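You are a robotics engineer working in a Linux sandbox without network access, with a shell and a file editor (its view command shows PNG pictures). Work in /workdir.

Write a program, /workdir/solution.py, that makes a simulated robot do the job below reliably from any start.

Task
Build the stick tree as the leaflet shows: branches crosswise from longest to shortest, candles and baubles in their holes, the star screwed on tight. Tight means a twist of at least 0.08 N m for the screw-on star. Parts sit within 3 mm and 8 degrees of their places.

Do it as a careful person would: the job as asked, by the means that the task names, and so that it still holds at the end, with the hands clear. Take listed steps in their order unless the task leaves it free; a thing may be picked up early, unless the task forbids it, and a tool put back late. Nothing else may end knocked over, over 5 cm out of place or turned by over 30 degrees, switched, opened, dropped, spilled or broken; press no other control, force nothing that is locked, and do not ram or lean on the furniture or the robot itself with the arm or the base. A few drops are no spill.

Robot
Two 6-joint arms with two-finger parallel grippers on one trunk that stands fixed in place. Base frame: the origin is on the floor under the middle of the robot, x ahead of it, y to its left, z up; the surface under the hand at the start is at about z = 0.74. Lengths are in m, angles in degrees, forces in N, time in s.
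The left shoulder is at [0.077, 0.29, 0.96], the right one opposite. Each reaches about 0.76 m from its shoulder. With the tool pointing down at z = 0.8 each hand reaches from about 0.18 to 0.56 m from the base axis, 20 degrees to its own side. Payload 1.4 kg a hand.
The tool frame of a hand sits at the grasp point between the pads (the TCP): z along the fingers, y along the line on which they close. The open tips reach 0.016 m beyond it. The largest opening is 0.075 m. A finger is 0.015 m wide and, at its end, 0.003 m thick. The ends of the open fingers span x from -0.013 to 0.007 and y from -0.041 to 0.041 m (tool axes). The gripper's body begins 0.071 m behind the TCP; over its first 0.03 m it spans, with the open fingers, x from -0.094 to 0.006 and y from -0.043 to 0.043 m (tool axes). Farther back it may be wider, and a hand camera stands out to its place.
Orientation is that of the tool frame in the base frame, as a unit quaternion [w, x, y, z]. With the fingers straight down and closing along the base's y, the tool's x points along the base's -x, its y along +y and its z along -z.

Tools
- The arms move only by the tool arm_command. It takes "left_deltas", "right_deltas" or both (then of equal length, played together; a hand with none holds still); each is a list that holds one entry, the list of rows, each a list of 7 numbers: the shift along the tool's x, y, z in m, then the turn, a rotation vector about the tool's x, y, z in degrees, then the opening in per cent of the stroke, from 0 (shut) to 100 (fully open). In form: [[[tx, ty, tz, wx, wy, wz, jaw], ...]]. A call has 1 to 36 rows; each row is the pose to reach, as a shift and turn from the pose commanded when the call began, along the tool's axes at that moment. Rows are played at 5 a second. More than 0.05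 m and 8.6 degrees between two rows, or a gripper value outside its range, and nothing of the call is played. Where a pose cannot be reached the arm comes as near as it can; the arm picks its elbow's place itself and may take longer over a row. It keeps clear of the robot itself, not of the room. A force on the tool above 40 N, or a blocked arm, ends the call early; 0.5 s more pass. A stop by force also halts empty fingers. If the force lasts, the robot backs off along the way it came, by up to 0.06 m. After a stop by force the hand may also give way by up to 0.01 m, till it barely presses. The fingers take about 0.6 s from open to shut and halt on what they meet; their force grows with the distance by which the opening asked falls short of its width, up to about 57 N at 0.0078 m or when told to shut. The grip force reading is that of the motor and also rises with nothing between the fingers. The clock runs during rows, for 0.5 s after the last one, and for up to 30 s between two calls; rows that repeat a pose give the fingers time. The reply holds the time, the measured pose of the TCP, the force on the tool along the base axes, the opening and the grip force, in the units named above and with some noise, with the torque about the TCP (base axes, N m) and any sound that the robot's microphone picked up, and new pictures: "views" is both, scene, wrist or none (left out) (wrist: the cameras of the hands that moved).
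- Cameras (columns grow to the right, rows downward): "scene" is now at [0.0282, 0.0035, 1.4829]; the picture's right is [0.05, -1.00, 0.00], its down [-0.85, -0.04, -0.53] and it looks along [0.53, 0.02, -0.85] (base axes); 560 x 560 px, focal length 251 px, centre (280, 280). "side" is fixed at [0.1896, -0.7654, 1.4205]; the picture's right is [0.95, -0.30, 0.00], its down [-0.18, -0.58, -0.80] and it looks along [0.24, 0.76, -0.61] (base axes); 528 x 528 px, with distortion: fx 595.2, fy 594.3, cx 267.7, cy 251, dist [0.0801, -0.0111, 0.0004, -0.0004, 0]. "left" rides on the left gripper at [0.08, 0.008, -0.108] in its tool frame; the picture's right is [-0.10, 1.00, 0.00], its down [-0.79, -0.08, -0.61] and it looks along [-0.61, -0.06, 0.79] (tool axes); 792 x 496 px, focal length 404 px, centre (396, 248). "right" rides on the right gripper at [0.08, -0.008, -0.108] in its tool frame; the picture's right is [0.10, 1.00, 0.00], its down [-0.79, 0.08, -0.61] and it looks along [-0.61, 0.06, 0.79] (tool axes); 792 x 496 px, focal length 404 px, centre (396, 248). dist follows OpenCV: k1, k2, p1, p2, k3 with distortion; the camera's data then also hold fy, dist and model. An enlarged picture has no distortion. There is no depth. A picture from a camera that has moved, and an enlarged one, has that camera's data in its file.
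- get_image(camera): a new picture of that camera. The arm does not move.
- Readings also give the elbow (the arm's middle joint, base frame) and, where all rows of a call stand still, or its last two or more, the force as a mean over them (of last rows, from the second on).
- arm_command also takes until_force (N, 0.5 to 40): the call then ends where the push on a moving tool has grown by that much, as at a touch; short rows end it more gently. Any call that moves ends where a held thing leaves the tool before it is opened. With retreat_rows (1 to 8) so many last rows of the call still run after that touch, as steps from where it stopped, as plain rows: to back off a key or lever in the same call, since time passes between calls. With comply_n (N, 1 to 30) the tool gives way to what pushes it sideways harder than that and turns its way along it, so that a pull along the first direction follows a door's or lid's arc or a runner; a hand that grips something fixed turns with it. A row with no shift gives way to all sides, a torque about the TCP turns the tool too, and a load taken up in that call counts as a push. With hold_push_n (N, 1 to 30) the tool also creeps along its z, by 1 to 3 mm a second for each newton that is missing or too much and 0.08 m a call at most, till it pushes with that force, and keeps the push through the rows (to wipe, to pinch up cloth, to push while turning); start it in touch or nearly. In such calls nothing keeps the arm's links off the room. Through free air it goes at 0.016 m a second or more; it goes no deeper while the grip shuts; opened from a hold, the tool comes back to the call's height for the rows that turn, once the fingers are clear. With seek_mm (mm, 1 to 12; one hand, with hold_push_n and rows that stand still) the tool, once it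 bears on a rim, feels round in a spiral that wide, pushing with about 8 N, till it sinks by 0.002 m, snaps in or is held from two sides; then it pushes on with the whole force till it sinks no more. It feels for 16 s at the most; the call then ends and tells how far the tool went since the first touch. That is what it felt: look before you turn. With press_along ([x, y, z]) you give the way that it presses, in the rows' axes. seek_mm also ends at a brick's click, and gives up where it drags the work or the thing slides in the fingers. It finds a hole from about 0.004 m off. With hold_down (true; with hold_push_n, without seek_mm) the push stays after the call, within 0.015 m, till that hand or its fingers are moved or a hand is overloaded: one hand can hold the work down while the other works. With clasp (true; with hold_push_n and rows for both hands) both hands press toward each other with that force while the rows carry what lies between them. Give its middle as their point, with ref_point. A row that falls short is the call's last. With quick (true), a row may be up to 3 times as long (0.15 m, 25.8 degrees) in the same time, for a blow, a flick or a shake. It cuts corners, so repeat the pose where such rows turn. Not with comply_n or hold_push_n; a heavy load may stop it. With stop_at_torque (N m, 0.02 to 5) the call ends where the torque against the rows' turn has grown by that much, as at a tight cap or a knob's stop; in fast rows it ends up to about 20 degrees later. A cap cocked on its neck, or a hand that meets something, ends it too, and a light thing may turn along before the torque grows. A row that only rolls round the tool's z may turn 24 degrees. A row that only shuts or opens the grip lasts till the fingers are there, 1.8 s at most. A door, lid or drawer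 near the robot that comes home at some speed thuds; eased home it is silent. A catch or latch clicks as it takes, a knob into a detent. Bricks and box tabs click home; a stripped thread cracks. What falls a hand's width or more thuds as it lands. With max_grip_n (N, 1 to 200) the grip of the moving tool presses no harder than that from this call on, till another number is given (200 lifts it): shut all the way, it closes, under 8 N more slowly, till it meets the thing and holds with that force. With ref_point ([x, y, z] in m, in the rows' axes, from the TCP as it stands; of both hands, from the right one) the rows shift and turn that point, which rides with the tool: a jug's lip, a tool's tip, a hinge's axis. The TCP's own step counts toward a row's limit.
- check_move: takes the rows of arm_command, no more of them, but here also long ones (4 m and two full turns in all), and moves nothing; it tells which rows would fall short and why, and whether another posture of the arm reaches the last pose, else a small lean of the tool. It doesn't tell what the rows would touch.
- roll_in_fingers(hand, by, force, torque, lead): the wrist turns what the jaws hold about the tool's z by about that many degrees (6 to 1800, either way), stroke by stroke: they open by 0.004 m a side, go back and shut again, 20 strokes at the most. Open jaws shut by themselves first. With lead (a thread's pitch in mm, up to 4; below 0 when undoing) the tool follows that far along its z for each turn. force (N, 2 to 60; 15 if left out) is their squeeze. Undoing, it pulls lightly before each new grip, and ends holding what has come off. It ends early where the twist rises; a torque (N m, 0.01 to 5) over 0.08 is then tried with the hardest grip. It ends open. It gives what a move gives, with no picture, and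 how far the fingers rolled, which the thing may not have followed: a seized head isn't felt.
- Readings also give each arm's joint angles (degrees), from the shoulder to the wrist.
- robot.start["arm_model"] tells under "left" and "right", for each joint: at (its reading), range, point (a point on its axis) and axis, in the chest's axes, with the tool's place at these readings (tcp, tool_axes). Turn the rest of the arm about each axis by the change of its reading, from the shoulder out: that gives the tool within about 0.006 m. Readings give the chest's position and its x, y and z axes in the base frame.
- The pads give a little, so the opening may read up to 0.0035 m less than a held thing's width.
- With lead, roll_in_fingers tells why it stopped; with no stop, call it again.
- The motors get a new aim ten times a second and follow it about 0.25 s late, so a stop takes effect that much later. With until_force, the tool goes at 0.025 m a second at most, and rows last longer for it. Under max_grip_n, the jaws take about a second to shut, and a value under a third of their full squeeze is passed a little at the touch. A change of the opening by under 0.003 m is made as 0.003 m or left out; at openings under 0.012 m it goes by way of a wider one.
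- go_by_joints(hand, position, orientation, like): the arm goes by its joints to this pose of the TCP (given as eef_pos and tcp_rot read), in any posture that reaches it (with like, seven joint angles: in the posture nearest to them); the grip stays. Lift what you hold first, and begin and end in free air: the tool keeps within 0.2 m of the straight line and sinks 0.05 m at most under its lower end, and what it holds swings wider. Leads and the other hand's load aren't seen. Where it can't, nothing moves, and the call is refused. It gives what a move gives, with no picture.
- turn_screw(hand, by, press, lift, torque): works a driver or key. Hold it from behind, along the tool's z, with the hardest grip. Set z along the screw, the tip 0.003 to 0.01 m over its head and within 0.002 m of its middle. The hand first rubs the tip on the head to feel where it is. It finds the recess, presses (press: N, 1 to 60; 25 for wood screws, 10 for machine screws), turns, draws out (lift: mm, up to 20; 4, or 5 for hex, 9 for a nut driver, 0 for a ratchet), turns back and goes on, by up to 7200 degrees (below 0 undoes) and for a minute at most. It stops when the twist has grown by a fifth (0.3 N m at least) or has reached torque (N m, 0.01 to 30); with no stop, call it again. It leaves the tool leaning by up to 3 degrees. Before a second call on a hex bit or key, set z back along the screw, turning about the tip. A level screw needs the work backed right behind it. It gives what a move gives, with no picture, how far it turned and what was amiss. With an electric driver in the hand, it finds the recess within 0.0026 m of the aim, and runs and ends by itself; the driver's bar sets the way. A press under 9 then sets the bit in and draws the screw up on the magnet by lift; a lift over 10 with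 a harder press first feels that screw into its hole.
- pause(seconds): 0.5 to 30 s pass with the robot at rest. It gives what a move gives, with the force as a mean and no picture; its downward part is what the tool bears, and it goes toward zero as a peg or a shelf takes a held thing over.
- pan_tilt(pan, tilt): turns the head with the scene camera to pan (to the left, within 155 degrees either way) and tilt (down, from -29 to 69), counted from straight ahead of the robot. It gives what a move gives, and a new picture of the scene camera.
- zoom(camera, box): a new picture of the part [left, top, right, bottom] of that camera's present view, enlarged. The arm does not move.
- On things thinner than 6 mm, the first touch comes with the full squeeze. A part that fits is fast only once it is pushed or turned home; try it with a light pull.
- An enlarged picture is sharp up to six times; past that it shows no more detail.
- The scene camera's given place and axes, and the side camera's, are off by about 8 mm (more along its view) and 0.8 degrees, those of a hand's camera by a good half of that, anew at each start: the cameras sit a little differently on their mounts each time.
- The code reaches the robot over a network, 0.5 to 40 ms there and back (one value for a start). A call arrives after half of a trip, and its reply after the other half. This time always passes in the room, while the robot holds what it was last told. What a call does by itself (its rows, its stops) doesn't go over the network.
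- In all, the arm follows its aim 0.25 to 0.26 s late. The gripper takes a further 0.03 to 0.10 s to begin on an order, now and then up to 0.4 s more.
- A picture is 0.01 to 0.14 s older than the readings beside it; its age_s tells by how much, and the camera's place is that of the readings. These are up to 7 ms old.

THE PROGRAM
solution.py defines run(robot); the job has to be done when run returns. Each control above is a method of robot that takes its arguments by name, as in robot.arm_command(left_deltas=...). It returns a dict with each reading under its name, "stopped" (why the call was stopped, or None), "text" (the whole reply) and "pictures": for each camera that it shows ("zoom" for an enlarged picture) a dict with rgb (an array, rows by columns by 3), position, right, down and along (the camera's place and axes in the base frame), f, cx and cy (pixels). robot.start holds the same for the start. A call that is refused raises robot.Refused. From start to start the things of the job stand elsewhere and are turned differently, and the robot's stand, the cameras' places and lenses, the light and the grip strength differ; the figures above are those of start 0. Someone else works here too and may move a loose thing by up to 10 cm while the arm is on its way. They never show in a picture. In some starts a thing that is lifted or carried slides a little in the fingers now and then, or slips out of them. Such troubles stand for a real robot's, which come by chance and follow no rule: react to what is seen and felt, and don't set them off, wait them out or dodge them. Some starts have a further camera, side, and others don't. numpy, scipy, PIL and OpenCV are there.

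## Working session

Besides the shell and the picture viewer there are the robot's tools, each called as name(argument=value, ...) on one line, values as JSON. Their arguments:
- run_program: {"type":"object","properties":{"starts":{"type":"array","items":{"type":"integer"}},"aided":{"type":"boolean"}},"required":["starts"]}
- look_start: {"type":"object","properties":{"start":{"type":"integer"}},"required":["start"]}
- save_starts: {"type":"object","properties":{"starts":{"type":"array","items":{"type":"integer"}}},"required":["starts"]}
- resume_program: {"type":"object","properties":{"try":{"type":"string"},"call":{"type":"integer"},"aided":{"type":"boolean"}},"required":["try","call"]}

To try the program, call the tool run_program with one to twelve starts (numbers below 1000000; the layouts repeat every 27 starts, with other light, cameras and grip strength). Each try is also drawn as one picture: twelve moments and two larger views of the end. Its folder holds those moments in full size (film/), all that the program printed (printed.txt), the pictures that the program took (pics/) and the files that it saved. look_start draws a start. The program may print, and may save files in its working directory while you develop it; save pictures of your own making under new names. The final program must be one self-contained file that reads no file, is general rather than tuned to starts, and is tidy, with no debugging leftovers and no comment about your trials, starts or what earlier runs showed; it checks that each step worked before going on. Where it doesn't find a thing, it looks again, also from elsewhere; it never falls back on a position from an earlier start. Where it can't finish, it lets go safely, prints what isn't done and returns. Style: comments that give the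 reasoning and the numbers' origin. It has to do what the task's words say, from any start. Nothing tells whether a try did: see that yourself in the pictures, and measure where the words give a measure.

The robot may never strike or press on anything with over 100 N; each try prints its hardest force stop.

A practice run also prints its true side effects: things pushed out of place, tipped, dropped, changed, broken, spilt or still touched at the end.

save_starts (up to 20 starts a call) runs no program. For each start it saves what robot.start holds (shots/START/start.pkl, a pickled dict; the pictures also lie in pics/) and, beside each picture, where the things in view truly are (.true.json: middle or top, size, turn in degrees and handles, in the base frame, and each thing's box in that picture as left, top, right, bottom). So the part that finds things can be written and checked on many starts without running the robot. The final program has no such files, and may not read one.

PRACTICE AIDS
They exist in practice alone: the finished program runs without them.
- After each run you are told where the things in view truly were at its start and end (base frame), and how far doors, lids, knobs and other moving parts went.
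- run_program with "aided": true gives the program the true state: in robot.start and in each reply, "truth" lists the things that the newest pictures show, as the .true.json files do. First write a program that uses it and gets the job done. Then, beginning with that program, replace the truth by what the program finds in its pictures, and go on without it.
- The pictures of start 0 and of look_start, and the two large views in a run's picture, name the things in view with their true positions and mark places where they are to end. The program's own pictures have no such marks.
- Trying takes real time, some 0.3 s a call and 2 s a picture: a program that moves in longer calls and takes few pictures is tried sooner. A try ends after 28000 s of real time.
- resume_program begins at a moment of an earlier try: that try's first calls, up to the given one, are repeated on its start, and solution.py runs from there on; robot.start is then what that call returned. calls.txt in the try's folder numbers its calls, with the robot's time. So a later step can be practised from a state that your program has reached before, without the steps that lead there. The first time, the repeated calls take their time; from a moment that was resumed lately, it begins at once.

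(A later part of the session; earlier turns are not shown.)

```bash
cd /workdir && cat src/job.py
```

```text
# ---------------------------------------------------------------- the job

SWING = 90  # the hand turns the star this far at a time; its tips and its faces take turns between the pads


class Seat:
    """A part's place in the tree: `local` in the frame of the part that carries it, reached from `depth` above."""

    def __init__(self, name, local, depth, on=None):
        self.name, self.local, self.depth, self.on, self.thing = name, local, depth, on, None

    def upright(self, foot):
        """Its pose in a tree with no play in its holes."""
        return (self.on.upright(foot) if self.on else foot.T) @ self.local

    def pose(self, foot):
        """Its pose on the part that carries it. Pictures hardly tell how the rod leans once the branches hide it."""
        return self.on.thing.T @ self.local if self.on and self.on.on and self.on.thing else self.upright(foot)


def leaflet():
    """The seats in the leaflet's order. Of the ornaments those at the back come first, while there is most room."""
    rod = Seat("rod", pose(None, (0, 0, SOCKET_TOP - SOCKET_DEPTH)), SOCKET_DEPTH)
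    branches = []
    for level in range(len(BRANCH_LENGTHS)):
        under = SOCKET_DEPTH + level * BRANCH_HEIGHT
        branches.append(Seat(f"branch {level + 1}", pose(rot_z(0 if level % 2 else 90), (0, 0, under + BRANCH_HEIGHT / 2)),
                             ROD_LENGTH - under, rod))
    ornaments = [Seat(ORNAMENT_ON[level], pose(None, (end * (BRANCH_LENGTHS[level] / 2 - HOLE_FROM_END), 0,
                                                      BRANCH_HEIGHT / 2 - STEM_LENGTH)), STEM_LENGTH, branches[level])
                 for level in (1, 0, 5, 4) for end in (1, -1)]
    star = Seat("star", pose(None, (0, 0, BRANCH_HEIGHT / 2 + STAR_SEAT)), branches[-1].depth - BRANCH_HEIGHT - STAR_SEAT, branches[-1])
    return [rod, *branches, *ornaments, star]


def facing(T, like):
    """The turn of T by a multiple of 90 degrees about its z that comes nearest to the pose `like`."""
    return pose(rot_z(90 * round(heading(T[:3, :3].T @ like[:3, 0]) / 90)))


def eased(start, end):
    """Angles from start to end, 6 degrees apart on the average, that set off and stop gently."""
    n = 1 + int(abs(end - start) / 6) + 2 * (abs(end - start) > 15)
    return start + (end - start) * (1 - np.cos(np.linspace(0, np.pi, n + 1)[1:])) / 2


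class Job(Handler):

    def __init__(self, robot):
        super().__init__(robot)
        self.seats, self.tight = leaflet(), False
        self.safe = {}  # the poses at which parts were found to stay within reach

    def empty_seats(self, name=None):
        return [seat for seat in self.seats if seat.thing is None and name in (None, seat.name)]

    def touched(self):
        """Pictures hardly tell how the rod is turned, but its socket keeps it square; ornaments go with their branches."""
        super().touched()
        for seat in self.seats:
            if seat.thing and seat.name == "rod":
                seat.thing.T = seat.thing.T @ pose(rot_z(heading(seat.thing.T[:3, :3].T @ self.bench.foot.T[:3, 0])))
            elif seat.thing and seat.name in ORNAMENTS:
                seat.thing.T = seat.pose(self.bench.foot)

    def spot_of(self, seat, solids):
        T = seat.pose(self.bench.foot)
        if seat.name in ORNAMENTS:
            return hole_spot(seat.name, T, solids)
        if seat.name == "star":
            return Spot(seat.name, [shifted(T, (seat.depth - SLEEVE_SLIDE - 0.001) * UP)], 0.016, solids, True, SWING)
        return Spot(seat.name, [T], seat.depth + 0.012, solids, True)

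    # ---- getting hold of the next part

    def outlook(self, thing):
        """The loose parts that will be gone when a part's turn comes, and the parts of the tree that will have come."""
        empty = self.empty_seats()
        before = empty[:[seat.name for seat in empty].index(thing.name)]
        names = [seat.name for seat in before] + [thing.name]
        return ([t for t in self.bench.loose if t.name in names],
                [part(seat.name, seat.upright(self.bench.foot)) for seat in before])

    def make_room(self):
        """Move the parts away that the growing tree would put out of reach, while they can still be taken."""
        arms = self.arms.values()
        for thing in list(self.bench.loose):
            if thing in self.safe and gap(thing.T, self.safe[thing])[0] < 0.006 or thing not in self.bench.loose:
                continue
            gone, come = self.outlook(thing)
            later = best_move(arms, self.where_it_lies(thing, gone, come))
            if come and (later is None or later[0] > 4.5 and best_move(arms, self.where_it_lies(thing), limit=later[0] - 2)):
                goals = [self.spot_of(seat, self.solids(gone, come)) for seat in self.empty_seats(thing.name)[-2:]]
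                plan = self.plan_shift(thing, goals, gone, come)
                DEV.say('endangered', thing.name, thing.p.round(3), bool(plan))
                if plan:
                    self.shift(*plan)
                elif len(self.bench.built) < 5:  # the parts that leave the table first may open a way
                    continue
            self.safe[thing] = thing.T

    def plan_move(self, things, seats):
        """The thing that is easiest to bring to the first seat that any of them can be brought to: that thing,
        a Reach at it and the seat; or None."""
        spots = [self.where_it_lies(thing) for thing in things]
        for seat in seats if things else ():
            goal = self.spot_of(seat, self.solids([t for t in things if t in self.bench.loose]))
            moves = [(move, t) for t, spot in zip(things, spots) if (move := best_move(self.arms.values(), goal, spot))]
            if moves:
                (cost, place, take), thing = min(moves, key=lambda m: m[0][0])
                DEV.say('fetch', seat.name, self.seats.index(seat), take.arm.hand, 'cost %.1f' % cost, 'play', take.play, place.play, 'hold', (take.hold.T[:3, 3] * 1000).round(), take.hold.T[:3, 2].round(2))
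                return thing, take, seat

    def fetch(self, seats):
        """Pick up a part in a hold that serves at one of the seats, and return the arm and that seat.

        Ornaments that lie go first, as few seats suit them. The hole at the back may call for a level hand,
        which can take an ornament only out of another hole of the tree. Else the part is laid down afresh."""
        name = seats[0].name
        for _ in range(6):
            loose = [t for t in self.bench.loose if t.name == name]
            lying = [t for t in loose if lies(t)]
            lenders = {seat.thing: seat for seat in self.seats[self.seats.index(seats[0]):] if seat.name == name and seat.thing}
            goals = [self.spot_of(seat, self.solids(loose)) for seat in seats]
            move = self.plan_move(lying, seats)
            shift = None if move else first(self.plan_shift(t, goals) for t in lying)
            if not shift:
                move = move or self.plan_move(loose, seats[:1]) or self.plan_move(list(lenders), seats[:1]) or self.plan_move(loose, seats[1:])
            if move:
                thing, take, seat = move
                if thing in lenders:
                    self.vacate(lenders[thing])
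                    self.bench.loose.append(thing)
                self.pick(thing, take)
                return take.arm, seat
            self.shift(*(shift or first(self.plan_shift(t, goals, anyhow=anyhow) for anyhow in (False, True) for t in loose)
                         or self.plan_clearing(loose)))
        raise Trouble(f"the {name} stays out of reach")

    def plan_clearing(self, things):
        """A part that is in the way of taking one of the things, and how to shift it."""
        for thing, other in itertools.product(things, self.bench.loose):
            near = other is not thing and Solids([other]).gap(moved_beads(thing.T, thing.shape.beads)) < 0.1
            if near and best_move(self.arms.values(), self.where_it_lies(thing, [other])):
                if shift := self.plan_shift(other, [], anyhow=True):
                    return shift
        raise Trouble(f"there is no way to take the {things[0].name}")

    # ---- setting it into the tree

    def thread_on(self, arm, seat):
        """Lower the rod into its socket, or a branch over the rod. Returns the Reach, and the eyes that watch."""
        foot, rod = self.bench.foot, self.seats[0]
        reach = self.carry(arm, self.spot_of(seat, self.solids()))
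        turn = facing(seat.upright(foot), reach.T)
        entered = seat.depth - (ROD_LENGTH - ROD_SHAFT)

        def over(height):
            """A branch meets the rod where that leans to, and draws it upright on the way down."""
            lean = apply(rod.thing.T, ROD_NECK * UP) - apply(rod.upright(foot), ROD_NECK * UP) if seat.on else 0
            share = np.clip(1 - (entered - height) / min(entered, 0.036), 0, 1)
            return shifted(seat.upright(foot), share * lean * np.array([1, 1, 0]) + height * UP) @ turn

        mouth = over(seat.depth)[:3, 3] - (BRANCH_HEIGHT / 2 * UP if seat.on else 0)
        eyes = self.watch(arm, reach.tools(), [mouth + h * UP for h in (-0.02 if seat.on else 0.002, 0.01, 0.035)]), mouth
        steps = [seat.depth - 0.007, seat.depth - 0.019]
        steps += list(np.linspace(steps[-1], -0.002, 2 + int(steps[-1] / 0.045))[1:])
        for attempt in range(4):
            self.line_up(arm, lambda: over(seat.depth + 0.006), (0.0012, 0.0012, 0.003), eyes, rod.thing or foot)
            for height in steps:
                goal = over(height) @ inv(arm.grip)
                self.line(arm, goal, 0.005 if height > entered - 0.01 else 0.008, free=False)
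                DEV.say('lowered to %.3f' % height, (difference(arm.tool(), goal) * 1000).round(1))
                if arm.tool()[2, 3] - goal[2, 3] > 0.0045 - min(height, 0):
                    break
            else:
                return reach, eyes
            DEV.say('JAM')
            self.line(arm, over(seat.depth + 0.012) @ inv(arm.grip), 0.008, free=False)
            self.touched()
        raise Trouble(f"the {seat.name} jams")

    def fill(self, seats):
        """Bring a part into one of these seats, and see that it sits there."""
        arm, seat = self.fetch(seats)
        thing = arm.held
        if seat.name in ORNAMENTS or seat.name == "star":
            reach, eyes = self.stick_in(arm, self.spot_of(seat, self.solids()), seat.on.thing, seat.local, seat.depth)
        else:
            reach, eyes = self.thread_on(arm, seat)
        T = seat.pose(self.bench.foot)
        if seat.name == "star":  # a quarter turn starts the thread before the fingers leave it
            tool = arm.tool()
            self.glide(arm, [arm.solve(turned(tool, np.radians(a) * UP, T[:3, 3])) for a in eased(0, -SWING)], free=False)
            T = arm.tool() @ arm.grip
        self.take_in(seat, thing, T)
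        self.let_go(reach)
        self.look(*eyes)
        DEV.say('left', seat.name, '%.2f %d' % (thing.score, thing.seen), (difference(thing.T, seat.pose(self.bench.foot)) * 1000).round(1), 'foot', (difference(self.bench.foot.T, self.bench.frame) * 1000).round(1))
        if not (self.sits(seat) or self.confirm(seat)):
            self.vacate(seat)
            raise Trouble(f"the {seat.name} does not sit in its place")

    def take_in(self, seat, thing, T):
        seat.thing, thing.T = thing, T
        self.bench.built.append(thing)
        self.touched()

    def vacate(self, seat):
        self.bench.built.remove(seat.thing)
        seat.thing = None

    def sits(self, seat):
        """Whether the last look showed a seat's part in its place. The star may still be high on its thread."""
        off = inv(seat.pose(self.bench.foot)) @ seat.thing.T
        high = seat.depth - 0.002 if seat.name == "star" and not self.tight else 0.002
        aside = 0.0025 + (0 if seat.name in ORNAMENTS else 0.02 * (seat.thing.p[2] - BOARD_TOP))  # the rod leans in its socket
        return seat.thing.seen >= 12 and seat.thing.score > 0.6 and np.linalg.norm(off[:2, 3]) < aside and off[2, 3] < high and off[2, 2] > 0.99

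    def confirm(self, seat):
        """Whether a seat's part shows in its place from one of three sides."""
        for arm in self.sides_of(seat.thing):
            self.touched()
            self.look([arm])
            DEV.say('confirm', seat.name, '%.2f %d' % (seat.thing.score, seat.thing.seen), (difference(seat.thing.T, seat.pose(self.bench.foot)) * 1000).round(1))
            if self.sits(seat):
                return True
        return False

    def screw_down(self):
        """Turn the star in strokes till it is tight.

        The wrist's torque reading is mostly friction, but the loose foot is a fine torque wrench: it slips on
        the board at about 0.17 N m, twice what is asked. So the last turns go in small steps, and end when
        the other hand's camera sees the foot begin to turn."""
        seat, foot = self.seats[-1], self.bench.foot
        star = seat.thing

        def tool(azimuth, lower=0.0):
            """The pads lie at the level pair of tips, and go round the foot's axis, so that they don't drag the tree."""
            R = tool_axes(azimuth, 60)
            return pose(R, (*foot.p[:2], star.p[2] + STAR_TIPS - lower) - R @ (-0.004, 0, 0.006))

        def sweep(arm):
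            return [tool(heading(foot.p - arm.shoulder) + a) for a in range(-45, 56, 20)]

        def foot_heading():
            view = View(self.hand_picture(eyes[1]), eyes[1].camera()) if eyes[1:] else self.head_view(corners)
            star_pose = star.T
            if self.bench.find_tree(view.fixed(), self.covers(), 0) < 0.5:
                raise Trouble("the foot is not to be seen")
            star.T = star_pose
            return heading(foot.T[:, 0])

        corners = apply(foot.T, [(0.06 * x, 0.06 * y, 0.022) for x in (-1, 1) for y in (-1, 1)])
        arm = max(self.arms.values(), key=lambda arm: min(arm.room(arm.solve(T)) for T in sweep(arm)) + 5 * (gap(arm.tool(), star.T)[0] < 0.12))
        end, now = heading(foot.p - arm.shoulder) - 45, None
        self.park(self.other(arm))
        heights, torques = [], []
        while not self.tight:
            start = end + 55 + wrap(heading(star.T[:, 0]) - end - 55, SWING)
            if now is None:
                self.travel(arm, arm.solve(stand_off(tool(start))), FULL_OPENING)
                eyes = self.watch(arm, sweep(arm), corners)
                self.line(arm, tool(start), 0.008)
            else:
                self.glide(arm, [arm.solve(tool(a)) for a in eased(now, start)])
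            self.touched()
            star.doubt = ((0.002,) * 3, (2, 2, 6))
            self.look(eyes, None if len(eyes) > 1 else foot.p)
            heights.append((inv(seat.pose(foot)) @ star.T)[2, 3])
            DEV.say('stroke', len(heights), 'height %.2f' % (heights[-1] * 1000), 'score %.2f foot %.2f %d' % (star.score, foot.score, foot.seen), (difference(foot.T, self.bench.frame)[:2] * 1000).round(1), 'yaw %.1f' % heading(foot.T[:, 0]), 'top', ((seat.on.thing.p - foot.p)[:2] * 1000).round(1), 'tq', torques[-1:])
            # With a pitch of 1 mm, eight strokes bring it 2 mm down.
            if min(star.score, foot.score) < 0.5 or len(heights) > 8 and heights[-9] - heights[-1] < 0.0005:
                raise Trouble("the star does not follow its thread")
            self.set_jaw(arm, 0, 0, 0, max_grip_n=8)
            now, step = start, SWING + 10 if heights[-1] > 0.0007 else 10  # a stroke is 0.25 mm, a height good to 0.15
            before = foot_heading() if step == 10 else None
            while now > end and not self.tight:
                angles = eased(now, max(end, now - step))
                reply = self.glide(arm, [arm.solve(tool(a, 0.0015)) for a in angles], free=False)
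                star.T, now = pose(rot_z(angles[-1] - now) @ star.T[:3, :3], star.p), angles[-1]
                torques.append(reply[arm.hand + "_wrist_torque"][2])
                if before is not None:
                    self.tight = wrap(before - foot_heading()) > 3.5
                    step = 3 if torques[-1] > np.median(torques) + 0.05 else step
                    DEV.say('   step', '%.0f' % (now - end), 'tq', torques[-1], 'yaw %.1f' % heading(foot.T[:, 0]), 'op', arm.opening)
            self.set_jaw(arm, *3 * [FULL_OPENING], max_grip_n=200)
        self.line(arm, stand_off(arm.tool()), 0.008)

    # ---- the whole

    def account_for(self, name):
        """Look for parts of a name that are not known to be anywhere. One may have dropped into its seat."""
        for look_further in (self.survey, *[partial(self.try_seat, seat) for seat in self.empty_seats(name)], partial(self.search, name)):
            if name in self.bench.missing(self.wanted()):
                look_further()

    def try_seat(self, seat):
        DEV.say('try seat', self.seats.index(seat))
        T = self.spot_of(seat, self.solids()).poses[0][0] if seat.name == "star" else seat.pose(self.bench.foot)
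        self.take_in(seat, part(seat.name, T), T)
        if not self.confirm(seat):
            self.vacate(seat)

    def inspect(self):
        """See that every part of the finished tree shows in its place. The rod is hidden by then."""
        unseen = self.seats[:0:-1]
        while unseen:
            seat = unseen[0]
            if not self.confirm(seat):
                if seat.name in ORNAMENTS:
                    self.vacate(seat)
                raise Trouble(f"the {seat.name} does not show in its place")
            unseen = [seat for seat in unseen if not self.sits(seat)]

    def next_step(self, afresh):
        """Do what is due, and return whether the tree is finished. `afresh` measures the parts for it anew."""
        empty = self.empty_seats()
        if empty:
            name = empty[0].name
            self.account_for(name)
            for thing in list(self.bench.loose):
                if undecided(thing) and thing not in self.safe or thing.name == name and afresh:
                    self.examine(thing)
            if not any(t.name == name for t in self.bench.loose) and self.empty_seats(name):
                raise Trouble(f"the {name} is not to be seen")
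            self.make_room()
            if self.empty_seats(name):
                self.fill(self.empty_seats(name))
        elif not self.tight:
            self.screw_down()
        else:
            self.inspect()
            return True
        return False

    def build(self):
        """Go through the steps. After a trouble the hands are emptied and the table is looked over again."""
        troubles = []
        for _ in range(3 * len(self.seats)):
            try:
                if troubles:
                    self.empty_hands()
                    self.survey()
                if self.next_step(len(troubles) > 1):
                    return
                DEV.save(self, 'n%d' % len(self.bench.built))
                troubles = []
            except (Trouble, self.robot.Refused) as trouble:
                DEV.say('TROUBLE', trouble)
                troubles.append(trouble)
                if len(troubles) == 8:
                    raise
        raise Trouble("too much went wrong")
```

```bash
cd /workdir && cat src/fit.py src/scout.py
```

```text
# ---------------------------------------------------------------- fitting shapes to pictures


def paint_match(rgb, paint):
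    """How well colours (0-255) suit a paint, from 0 to 1. The limits are wide, as the colour cast differs."""
    r, g, b = (rgb[..., i].astype(np.float32) + 4 for i in range(3))

    def above(x, low, high):
        return np.clip((x - low) / (high - low), 0, 1)

    if paint == "green":
        return above(g / np.maximum(r, b), 1.15, 1.35)
    if paint == "red":
        return above(r / g, 1.5, 1.9) * above(b / g, 0.6, 0.8)
    if paint == "brown":
        return above(r / g, 1.02, 1.15) * above(-r / g, -4.0, -3.0)
    if paint == "wood":
        return above(r / b, 1.15, 1.4) * above(r / g, 0.9, 1.0) * above(-r / g, -2.2, -1.8)
    if paint == "white":
        return above(np.minimum(np.minimum(r, g), b) / np.maximum(r, g), 0.4, 0.6) * above(g, 25, 50)
    if paint in ("yellow", "brass"):
        return np.maximum(above(g / b, 1.3, 1.7), above(g, 200, 240)) * above(r / g, 0.8, 0.9) * above(-r / g, -2.2, -1.8)
    if paint == "flame":
        return above(r / g, 1.2, 1.5) * above(g / b, 1.1, 1.5)
    if paint == "black":
        return above(-np.maximum(r, g), -170, -110)
    return np.ones_like(r)


class View:
    """A picture with its lens, taken by `camera` (a Thing whose axes are right, down, along)."""

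    def __init__(self, picture, camera):
        self.rgb, self.camera = picture["rgb"], camera
        self.f, self.centre = picture["f"], np.array([picture["cx"], picture["cy"]]) - 0.5
        self.size = np.array(self.rgb.shape[1::-1])
        self.soft = cv2.GaussianBlur(self.rgb.astype(np.float32), (0, 0), 0.7)

    def fixed(self):
        """The same picture from a camera that a fit may not move."""
        view = copy.copy(self)
        view.camera = self.camera.copy()
        return view

    def project(self, points):
        c = apply(inv(self.camera.T), points)
        depth = np.maximum(c[..., 2], 1e-4)
        return self.centre + self.f * c[..., :2] / depth[..., None], depth

    def pixels(self, length, at):
        return int(min(150, length * self.f / max(0.05, np.linalg.norm(at - self.camera.p))))

    def ray(self, uv):
        xy = (np.asarray(uv, float) - self.centre) / self.f
        return np.concatenate([xy, np.ones_like(xy[..., :1])], -1) @ self.camera.T[:3, :3].T

    def on_level(self, uv, z):
        ray = self.ray(uv)
        return self.camera.p + ray * ((z - self.camera.p[2]) / ray[..., 2:])

    def inside(self, uv, margin=3):
        return ((uv >= margin) & (uv < self.size - 1 - margin)).all(-1)

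    def shows(self, thing):
        """Whether any of a thing may be in the picture."""
        centre, radius = thing.shape.bounds
        uv, depth = self.project(apply(thing.T, centre))
        margin = radius * self.f * 1.5 / depth
        return bool(((uv > -margin) & (uv < self.size + margin)).all())

    def colours(self, uv):
        flat = uv.reshape(len(uv), -1, 2).astype(np.float32)
        got = cv2.remap(self.soft, flat, None, cv2.INTER_LINEAR, borderMode=cv2.BORDER_REPLICATE)
        return got.reshape(*uv.shape[:-1], 3)


def told_pose(picture):
    R = np.column_stack([picture["right"], picture["down"], picture["along"]])
    return pose(Rotation.from_matrix(R).as_matrix(), picture["position"])


def hidden(eye, points, things, margin):
    """Which points lie behind one of the things. The last millimetre of each sight line is let off."""
    sight = eye - points
    points = points + 0.001 * sight / np.linalg.norm(sight, axis=1, keepdims=True)
    mask = np.zeros(len(points), bool)
    if not len(points):
        return mask
    # Only a thing whose bounding ball meets the cone round the sight lines needs the full test.
    far = np.linalg.norm(sight, axis=1)
    axis = unit(-sight.mean(0))
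    cone = math.acos(min(1.0, (-sight @ axis / far).min()))
    for thing in things:
        centre, radius = thing.shape.bounds
        to = thing.T[:3, :3] @ centre + thing.T[:3, 3] - eye
        apart = math.sqrt(to @ to)
        if apart > radius and (apart - radius > far.max() or
                               math.acos(max(-1.0, min(1.0, to @ axis / apart))) > cone + math.asin(radius / apart)):
            continue
        back = inv(thing.T)
        mask |= thing.shape.hides(apply(back, eye), apply(back, points), getattr(thing, "margin", margin))
    return mask


class Trace:
    """The edge points of one thing in one view, with the colour steps found across them."""

    def __init__(self, view, thing, others, reach, spacing):
        self.view, self.thing = view, thing
        eye = view.camera.p
        t = thing.shape.outline_points(apply(inv(thing.T), eye), spacing / view.f)
        points = apply(thing.T, t[:, :3])
        uv, depth = view.project(points)
        keep = view.inside(uv) & (depth > 0.03)
        self.expected = int(keep.sum())
        keep[keep] = ~hidden(eye, points[keep], [thing], -0.0003)
        keep[keep] = ~hidden(eye, points[keep], [o for o in others if o is not thing], -0.0002)
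        t, points, uv = t[keep], points[keep], uv[keep]
        self.local, self.weight, self.uv, self.n = t[:, :3], t[:, 11], uv, len(t)
        self.steps = np.arange(-reach, reach + 1)
        if not self.n:
            return
        R = thing.T[:3, :3]
        tangent = view.project(points + 1e-4 * t[:, 3:6] @ R.T)[0] - uv
        tangent /= np.linalg.norm(tangent, axis=1, keepdims=True) + 1e-12
        normal = tangent[:, ::-1] * (1, -1)
        inward = view.project(points + 1e-4 * t[:, 6:9] @ R.T)[0] - uv
        self.normal = normal * np.where((normal * inward).sum(1) < 0, -1, 1)[:, None]
        across = np.arange(-reach - 3, reach + 4)[None, :, None, None] * self.normal[:, None, None]
        along = np.array([-1.5, 0, 1.5])[None, None, :, None] * tangent[:, None, None]
        rgb = view.colours(uv[:, None, None] + across + along).mean(2)
        # The root evens out steps in bright and in dark places.
        tone = np.sqrt(rgb + 6)
        step = tone[:, 4:-2] - tone[:, 2:-4]
        self.slope = np.linalg.norm(rgb[:, 4:-2] - rgb[:, 2:-4], axis=2)
        strength = np.linalg.norm(step, axis=2) + np.linalg.norm(step - step.mean(2, keepdims=True), axis=2)
        match = np.ones_like(strength)
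        for paint in np.unique(t[:, 9]).astype(int):
            rows = t[:, 9] == paint
            match[rows] = paint_match(rgb[rows, 6:], PAINTS[paint])
        rim = t[:, 10] == RIM
        match[rim] *= step[rim].sum(2) > 0
        self.strength = np.clip(strength - 0.15, 0, None) * match
        self.score = self.strength / (self.strength + 1.0)

    def best_shift(self, spread):
        """The shift in the picture at which most points lie on a step, and their mean score there."""
        reach = self.steps[-1]
        stride = max(1, reach // 20)
        grid = np.arange(-(reach // stride), reach // stride + 1) * stride
        shifts = np.stack(np.meshgrid(grid, grid), -1).reshape(-1, 2)
        shifts = shifts[np.linalg.norm(shifts, axis=1) <= reach]
        score = ndimage.gaussian_filter1d(ndimage.maximum_filter1d(self.score, 2 * (spread // 2) + stride, axis=1),
                                          max(0.5, spread / 2), axis=1)
        index = np.rint(self.normal @ shifts.T).astype(int) + reach
        votes = self.weight @ np.take_along_axis(score, index, 1) / self.weight.sum()
        best = np.argmax(votes * (1 - 0.15 * (shifts ** 2).sum(1) / reach ** 2))
        return shifts[best], votes[best]

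    def pick(self, width, shift=(0, 0)):
        """Take for each point the best step near where it is expected, to a fraction of a pixel."""
        off = self.steps - (self.normal @ shift)[:, None]
        peak = np.zeros_like(self.score, bool)
        peak[:, 1:-1] = (self.slope[:, 1:-1] >= self.slope[:, :-2]) & (self.slope[:, 1:-1] > self.slope[:, 2:])
        merit = self.score * peak * np.exp(-0.5 * (off / width) ** 2) * (abs(off) < 2.5 * width)
        k = np.clip(merit.argmax(1), 1, len(self.steps) - 2)
        i = np.arange(self.n)
        a, b, c = self.slope[i, k - 1], self.slope[i, k], self.slope[i, k + 1]
        fraction = np.clip(0.5 * (c - a) / np.maximum(2 * b - a - c, 1e-6), -0.5, 0.5)
        self.found = (self.uv * self.normal).sum(1) + self.steps[k] + fraction
        self.trust = self.weight * np.clip(2 * self.score[i, k], 0, 1) * (merit[i, k] > 0.01)

    def misfit(self):
        """Pixels by which each point misses its step, and their change with a move of the point (base axes)."""
        view = self.view
        points = apply(self.thing.T, self.local)
        uv, depth = view.project(points)
        slant = ((uv - view.centre) * self.normal).sum(1)
        rate = np.column_stack([self.normal * view.f, -slant]) / depth[:, None] @ view.camera.T[:3, :3].T
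        return (uv * self.normal).sum(1) - self.found, rate, points

    def agreement(self, within=1.5):
        """The share of the points that lie on a clear step."""
        if not self.n:
            return 0.0
        return float((self.trust * (abs(self.misfit()[0]) < within)).sum() / self.weight.sum())


def doubt_matrix(doubt):
    if isinstance(doubt, np.ndarray):
        return doubt
    return np.diag(np.concatenate([np.broadcast_to(doubt[0], 3), np.radians(np.broadcast_to(doubt[1], 3))]) ** 2)


def surprise(thing, before):
    """The square of how far a fit has moved a thing, measured by its doubt and 1.5 mm or degrees more."""
    moved = difference(thing.T, before)
    return float(moved @ np.linalg.solve(doubt_matrix(thing.doubt) + doubt_matrix((0.0015, 1.5)), moved))


def leeway(view, thing):
    """How far (m) the doubts let a thing lie from its expected place in a view."""
    far = np.linalg.norm(thing.p - view.camera.p)
    movers = [(thing, 0.03)] + ([] if thing.carrier is view.camera else [(view.camera, far), (thing.carrier, 0.15)])
    spreads = [(np.diag(doubt_matrix(x.doubt)), lever) for x, lever in movers if x and x.doubt is not None]
    return min(0.03, 2.5 * math.sqrt(sum(v[:3].max() + v[3:].max() * lever ** 2 for v, lever in spreads)))


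def fit(pairs, others=(), search=0.0, rounds=(4, 2, 1.2), spacing=7):
    """Move the things and cameras that have a doubt until the edges lie on the pictures' colour steps.

    `pairs` are (view, thing); `search` (m; None: as the doubts allow) is how far each may be off at first, and
    `rounds` the pixels within which a step is sought after that. All that moved gets its remaining
    `covariance`. Returns the traces."""
    things = list({id(t): t for _, t in pairs}.values())
    blockers = things + [o for o in others if not any(o is t for t in things)]
    free = list({id(x): x for v, t in pairs for x in (v.camera, t, t.carrier) if x and x.doubt is not None}.values())
    slot = {id(x): slice(6 * i, 6 * i + 6) for i, x in enumerate(free)}
    prior = {id(x): x.T.copy() for x in free}
    stiffness = [np.linalg.inv(doubt_matrix(x.doubt)) for x in free]
    traces, H = [], np.eye(6 * len(free))
    for turn, width in enumerate(rounds):
        traces = []
        for view, thing in pairs:
            wide = 0 if turn else leeway(view, thing) if search is None else search
            trace = Trace(view, thing, blockers, int(2.5 * width) + 2 + view.pixels(wide, thing.p), spacing)
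            if trace.n:
                trace.pick(width, trace.best_shift(int(width))[0] if wide else (0, 0))
            traces.append(trace)
        for inner in range(5 if free else 0):
            H, g = np.zeros((6 * len(free),) * 2), np.zeros(6 * len(free))
            for x, K in zip(free, stiffness):
                s = slot[id(x)]
                H[s, s] += K
                g[s] += K @ difference(x.T, prior[id(x)])
            for trace in traces:
                camera, carrier = trace.view.camera, trace.thing.carrier
                movers = [(trace.thing, 1)] + ([] if carrier is camera else [(carrier, 1), (camera, -1)])
                movers = [(x, sign) for x, sign in movers if id(x) in slot]
                if not trace.n or not movers:
                    continue
                miss, rate, points = trace.misfit()
                scale = max(0.5 * width, 0.6) if inner > 1 else max(width, np.median(abs(miss)))
                # Neighbouring points share their errors, so each counts as good to 1 px only.
                w = trace.trust / (1 + (miss / scale) ** 2)
                J = np.hstack([sign * np.hstack([rate, cross(points - x.p, rate)]) for x, sign in movers])
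                index = np.r_[tuple(slot[id(x)] for x, _ in movers)]
                H[np.ix_(index, index)] += J.T @ (J * w[:, None])
                g[index] += J.T @ (w * miss)
            move = -np.linalg.solve(H, g)
            for x in free:
                d, old = move[slot[id(x)]], x.T
                x.T = pose(rot(d[3:]) @ old[:3, :3], old[:3, 3] + d[:3])
                for rider in (t for t in blockers if t.carrier is x):
                    rider.T = x.T @ inv(old) @ rider.T
                    if id(rider) in prior:
                        prior[id(rider)] = x.T @ inv(old) @ prior[id(rider)]
    covariance = np.linalg.inv(H)
    for x in free:
        x.covariance = covariance[slot[id(x)], slot[id(x)]]
    return traces
# ---------------------------------------------------------------- getting to know the table

KIT = ["rod", "star"] + [f"branch {i + 1}" for i in range(len(BRANCH_LENGTHS))] + 4 * ["candle", "bauble"]
PARKED = {hand: pose(tool_axes(0, 0), (0.26, 0.42 * SIDE[hand], 1.0)) for hand in HANDS}  # out of the head's view


def undecided(thing):
    """Whether the views so far leave it open if a bauble stands or lies. One clear view gives some 30 votes."""
    return thing.found_from is not None and (np.ndim(thing.votes) == 0 or abs(thing.votes[0] - thing.votes[1:].max()) < 25)


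class Scout(Rig):
    """Finds the parts, and places to look at them from."""

    def wake(self):
        """Take the arms out of the way, find the foot, and fit the head's and the hands' cameras."""
        for arm in self.arms.values():
            self.anchor(arm, inverse(arm.hand, shifted(forward(arm.hand, arm.read), (-0.01, 0, 0.01))))
            self.line(arm, PARKED[arm.hand], 0.04, jaw=FULL_OPENING)
            camera = Thing(None, arm.told_mount.copy(), (0.004, 0.3))
            fingers = Thing(finger_outline(FULL_OPENING), np.eye(4))
            views = [View(picture, camera) for picture in (self.robot.start["pictures"][arm.hand], self.hand_picture(arm))]
            traces = fit([(view, fingers) for view in views], search=0.008, rounds=(4, 3, 2, 1.2), spacing=4)
            DEV.say('fingers', arm.hand, [round(t.agreement(), 2) for t in traces], difference(camera.T, arm.told_mount) * 1000)
            arm.camera_mount = camera.T
            arm.adopt()
        for pan, tilt in ((0, 58), (0, 48), (20, 58), (-20, 58)):
            picture = self.robot.pan_tilt(pan=pan, tilt=tilt)["pictures"]["scene"]
            self.head = Thing(None, told_pose(picture), (0.02, 2), "head")
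            self.head_lens = picture["f"], np.array([picture["cx"], picture["cy"]]), picture["rgb"].shape[1]
            foot = find_foot(View(picture, self.head))
            if foot is not None:
                break
        else:
            raise Trouble("the tree's foot is not to be seen")
        view = self.table_view(foot)
        closer = find_foot(view)
        self.bench = Bench(foot if closer is None else closer)
        fit([(view, thing) for thing in self.bench.things() if thing.name != "board"], search=0.012, rounds=(4, 3))
        traces = fit([(view, thing) for thing in self.bench.things()], rounds=(3, 2, 1.2))
        DEV.say('head', [round(t.agreement(), 2) for t in traces], self.bench.frame[:3, 3], heading(self.bench.frame[:, 0]))
        self.head.doubt = 4 * self.head.covariance  # it was fitted to things that are only a few pixels high
        self.bench.room.append(find_leaflet(View(picture, self.head), self.bench.frame))
        self.survey(view)
        for arm in self.arms.values():
            self.calibrate(arm)
        self.bench.room[1].T = pose(None, np.mean([arm.model[BASE][:3] for arm in self.arms.values()], axis=0))

    def table_view(self, foot):
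        corners = list(itertools.product((-0.24, 0.3), (-0.56, 0.56), (0,)))
        return self.head_view(apply(foot, corners), 160)

    def wanted(self):
        """The names of the parts that should lie about."""
        placed = self.bench.built + [arm.held for arm in self.arms.values() if arm.held]
        return list((Counter(KIT) - Counter(t.name for t in placed)).elements())

    def park(self, arm):
        if gap(arm.tool(), PARKED[arm.hand])[0] > 0.04:
            self.travel(arm, arm.solve(PARKED[arm.hand]))
        if arm.adrift:
            self.anchor(arm, arm.aim)

    def survey(self, view=None):
        """Bring the loose parts up to date with the head's camera."""
        if view is None:
            for arm in self.arms.values():
                self.park(arm)
            view = self.table_view(self.bench.frame)
        view.camera = self.head.copy()
        self.bench.look_over(view, self.wanted(), self.covers())
        self.overview = view
        DEV.say('survey', [(t.name, t.p.round(3).tolist()) for t in self.bench.loose], 'missing', self.bench.missing(self.wanted()))

    def viewpoint(self, arm, points, merit=None, avoid=None, margin=0.02, distances=(0.18, 0.22, 0.28), but=()):
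        """Joint angles from which a hand's camera sees the points past its own fingers, or None. `merit` rates
        a line of sight (camera to points); the arm keeps `margin` from all things and from the beads `avoid`."""
        points = np.atleast_2d(points)
        other = self.other(arm)
        things = self.bench.things() + self.bench.room
        solids = Solids(things, other.beads() if avoid is None else np.vstack([avoid, other.beads()]))
        screens = self.bench.things(but) + self.bench.room + [Cover(other.beads(carried=other.carried(held=False)))]
        options = []
        for azimuth, pitch in itertools.product(range(-180, 180, 15), range(0, 110, 15)):
            R = tool_axes(azimuth, pitch)
            for far, aside in itertools.product(distances, (0, -0.4, 0.4)):
                sight = far * R @ unit((-0.32, aside, 0.95))  # 20 degrees over the picture's middle, clear of the fingertips
                q = arm.solve(pose(R, points.mean(0) - sight - R @ arm.mount[:3, 3]))
                if arm.room(q) > 5:
                    worth = (merit(sight) if merit else 0.2 / far) - 0.1 * abs(aside) - 0.02 * abs(q - arm.q).sum()
                    options.append((worth, points.mean(0) - sight, q))
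        best = None, None
        for worth, eye, q in sorted(options, key=lambda o: -o[0]):
            if best[0] is not None and worth <= best[0]:
                break
            worth -= hidden(eye, points, screens, 0.001).mean()
            if (best[0] is None or worth > best[0]) and solids.gap(arm.beads(q)) > margin:
                best = worth, q
        return best[1]

    def sides_of(self, thing):
        """Bring a hand's camera to a part from three sides in turn, and yield that arm each time."""
        middle, sights = apply(thing.T, thing.shape.bounds[0]), []

        def merit(sight):
            return 0.2 / np.linalg.norm(sight) - max([0] + [unit(sight) @ earlier for earlier in sights])

        for arm in 2 * sorted(self.arms.values(), key=lambda arm: np.linalg.norm(arm.shoulder - middle)):
            self.park(self.other(arm))
            q = self.viewpoint(arm, [middle, middle + 0.02 * UP], merit, but=[thing])
            if q is not None and len(sights) < 3:
                self.travel(arm, q, FULL_OPENING)
                sights.append(unit(middle - arm.camera().p))
                yield arm

    def examine(self, thing):
        """Measure a loose part from close by, and forget it if it is not there."""
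        for arm in self.sides_of(thing):
            thing.doubt = FOUND
            self.look([arm])
            DEV.say('examine', thing.name, thing.p.round(3), '%.2f %d' % (thing.score, thing.seen), 'up %.2f' % thing.T[2, 2], undecided(thing))
            if thing.score > 0.65 and not undecided(thing):
                return
        if thing.score < 0.45:
            self.bench.loose.remove(thing)

    def search(self, name):
        """Look for a part with the hands' cameras, first where the head does not see: under and behind the tree."""
        grid = [(x, y, BOARD_TOP + 0.01) for x in np.arange(0.12, 0.7, 0.04) for y in np.arange(-0.52, 0.53, 0.04)]
        bench = self.bench
        left = np.array([p for p in grid if bench.on_table(p)])
        left = left[Solids(bench.fixed[:3] + [bench.foot] + bench.room).gaps(np.pad(left, ((0, 0), (0, 1)))) > 0.005]
        in_sight = ~hidden(self.head.p, left, bench.things() + bench.room[1:] + self.covers(), 0.015)
        left = left[np.argsort(np.linalg.norm(left - bench.foot.p, axis=1) + in_sight)]
        for _ in range(16):
            if not len(left) or name not in bench.missing(self.wanted()):
                break
            apart = np.linalg.norm(left - left[0], axis=1)
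            done = apart < 0.03
            for arm in sorted(self.arms.values(), key=lambda arm: np.linalg.norm(arm.shoulder - left[0])):
                self.park(self.other(arm))
                q = self.viewpoint(arm, left[apart < 0.1], lambda sight: -0.3 * unit(sight)[2], None, 0.03, (0.25, 0.32))
                if q is not None:
                    self.travel(arm, q, FULL_OPENING)
                    self.look([arm])
                    view = self.views[0].fixed()
                    bench.look_over(view, self.wanted(), self.covers())
                    near = view.inside(view.project(left)[0], 50) & (np.linalg.norm(left - view.camera.p, axis=1) < 0.45)
                    done |= near & ~hidden(view.camera.p, left, bench.things() + self.covers(), 0.005)
                    DEV.say('search', arm.hand, left[0], done.sum(), 'of', len(left), bench.missing(self.wanted()))
                    break
            left = left[~done]

    def calibrate(self, arm):
        """Look at the table from a few very different postures, which settles the arm's model."""
        for turn in range(8):
            spot = apply(self.bench.frame, (0.04, SIDE[arm.hand] * (0.0, 0.16, -0.04, 0.1)[turn % 4], 0.03))
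            toward = tool_axes(SIDE[arm.hand] * (-35, -85, -10, 40, -70, 0, 70, -40)[turn], (40, 60, 75, 45, 40, 30, 50, 70)[turn])[:, 2]
            unsure = math.sqrt(np.trace(arm.camera().doubt[:3, :3]))
            q = self.viewpoint(arm, spot, lambda sight: unit(sight) @ toward, None, 0.035 + 1.5 * unsure, (0.24, 0.3, 0.38))
            if q is not None:
                self.travel(arm, q)
                before = arm.tool()
                ok = self.look([arm])
                DEV.say('calib', arm.hand, ok, 'unsure %.1f' % (unsure * 1000), 'moved', gap(before, arm.tool()))
        self.park(arm)
```

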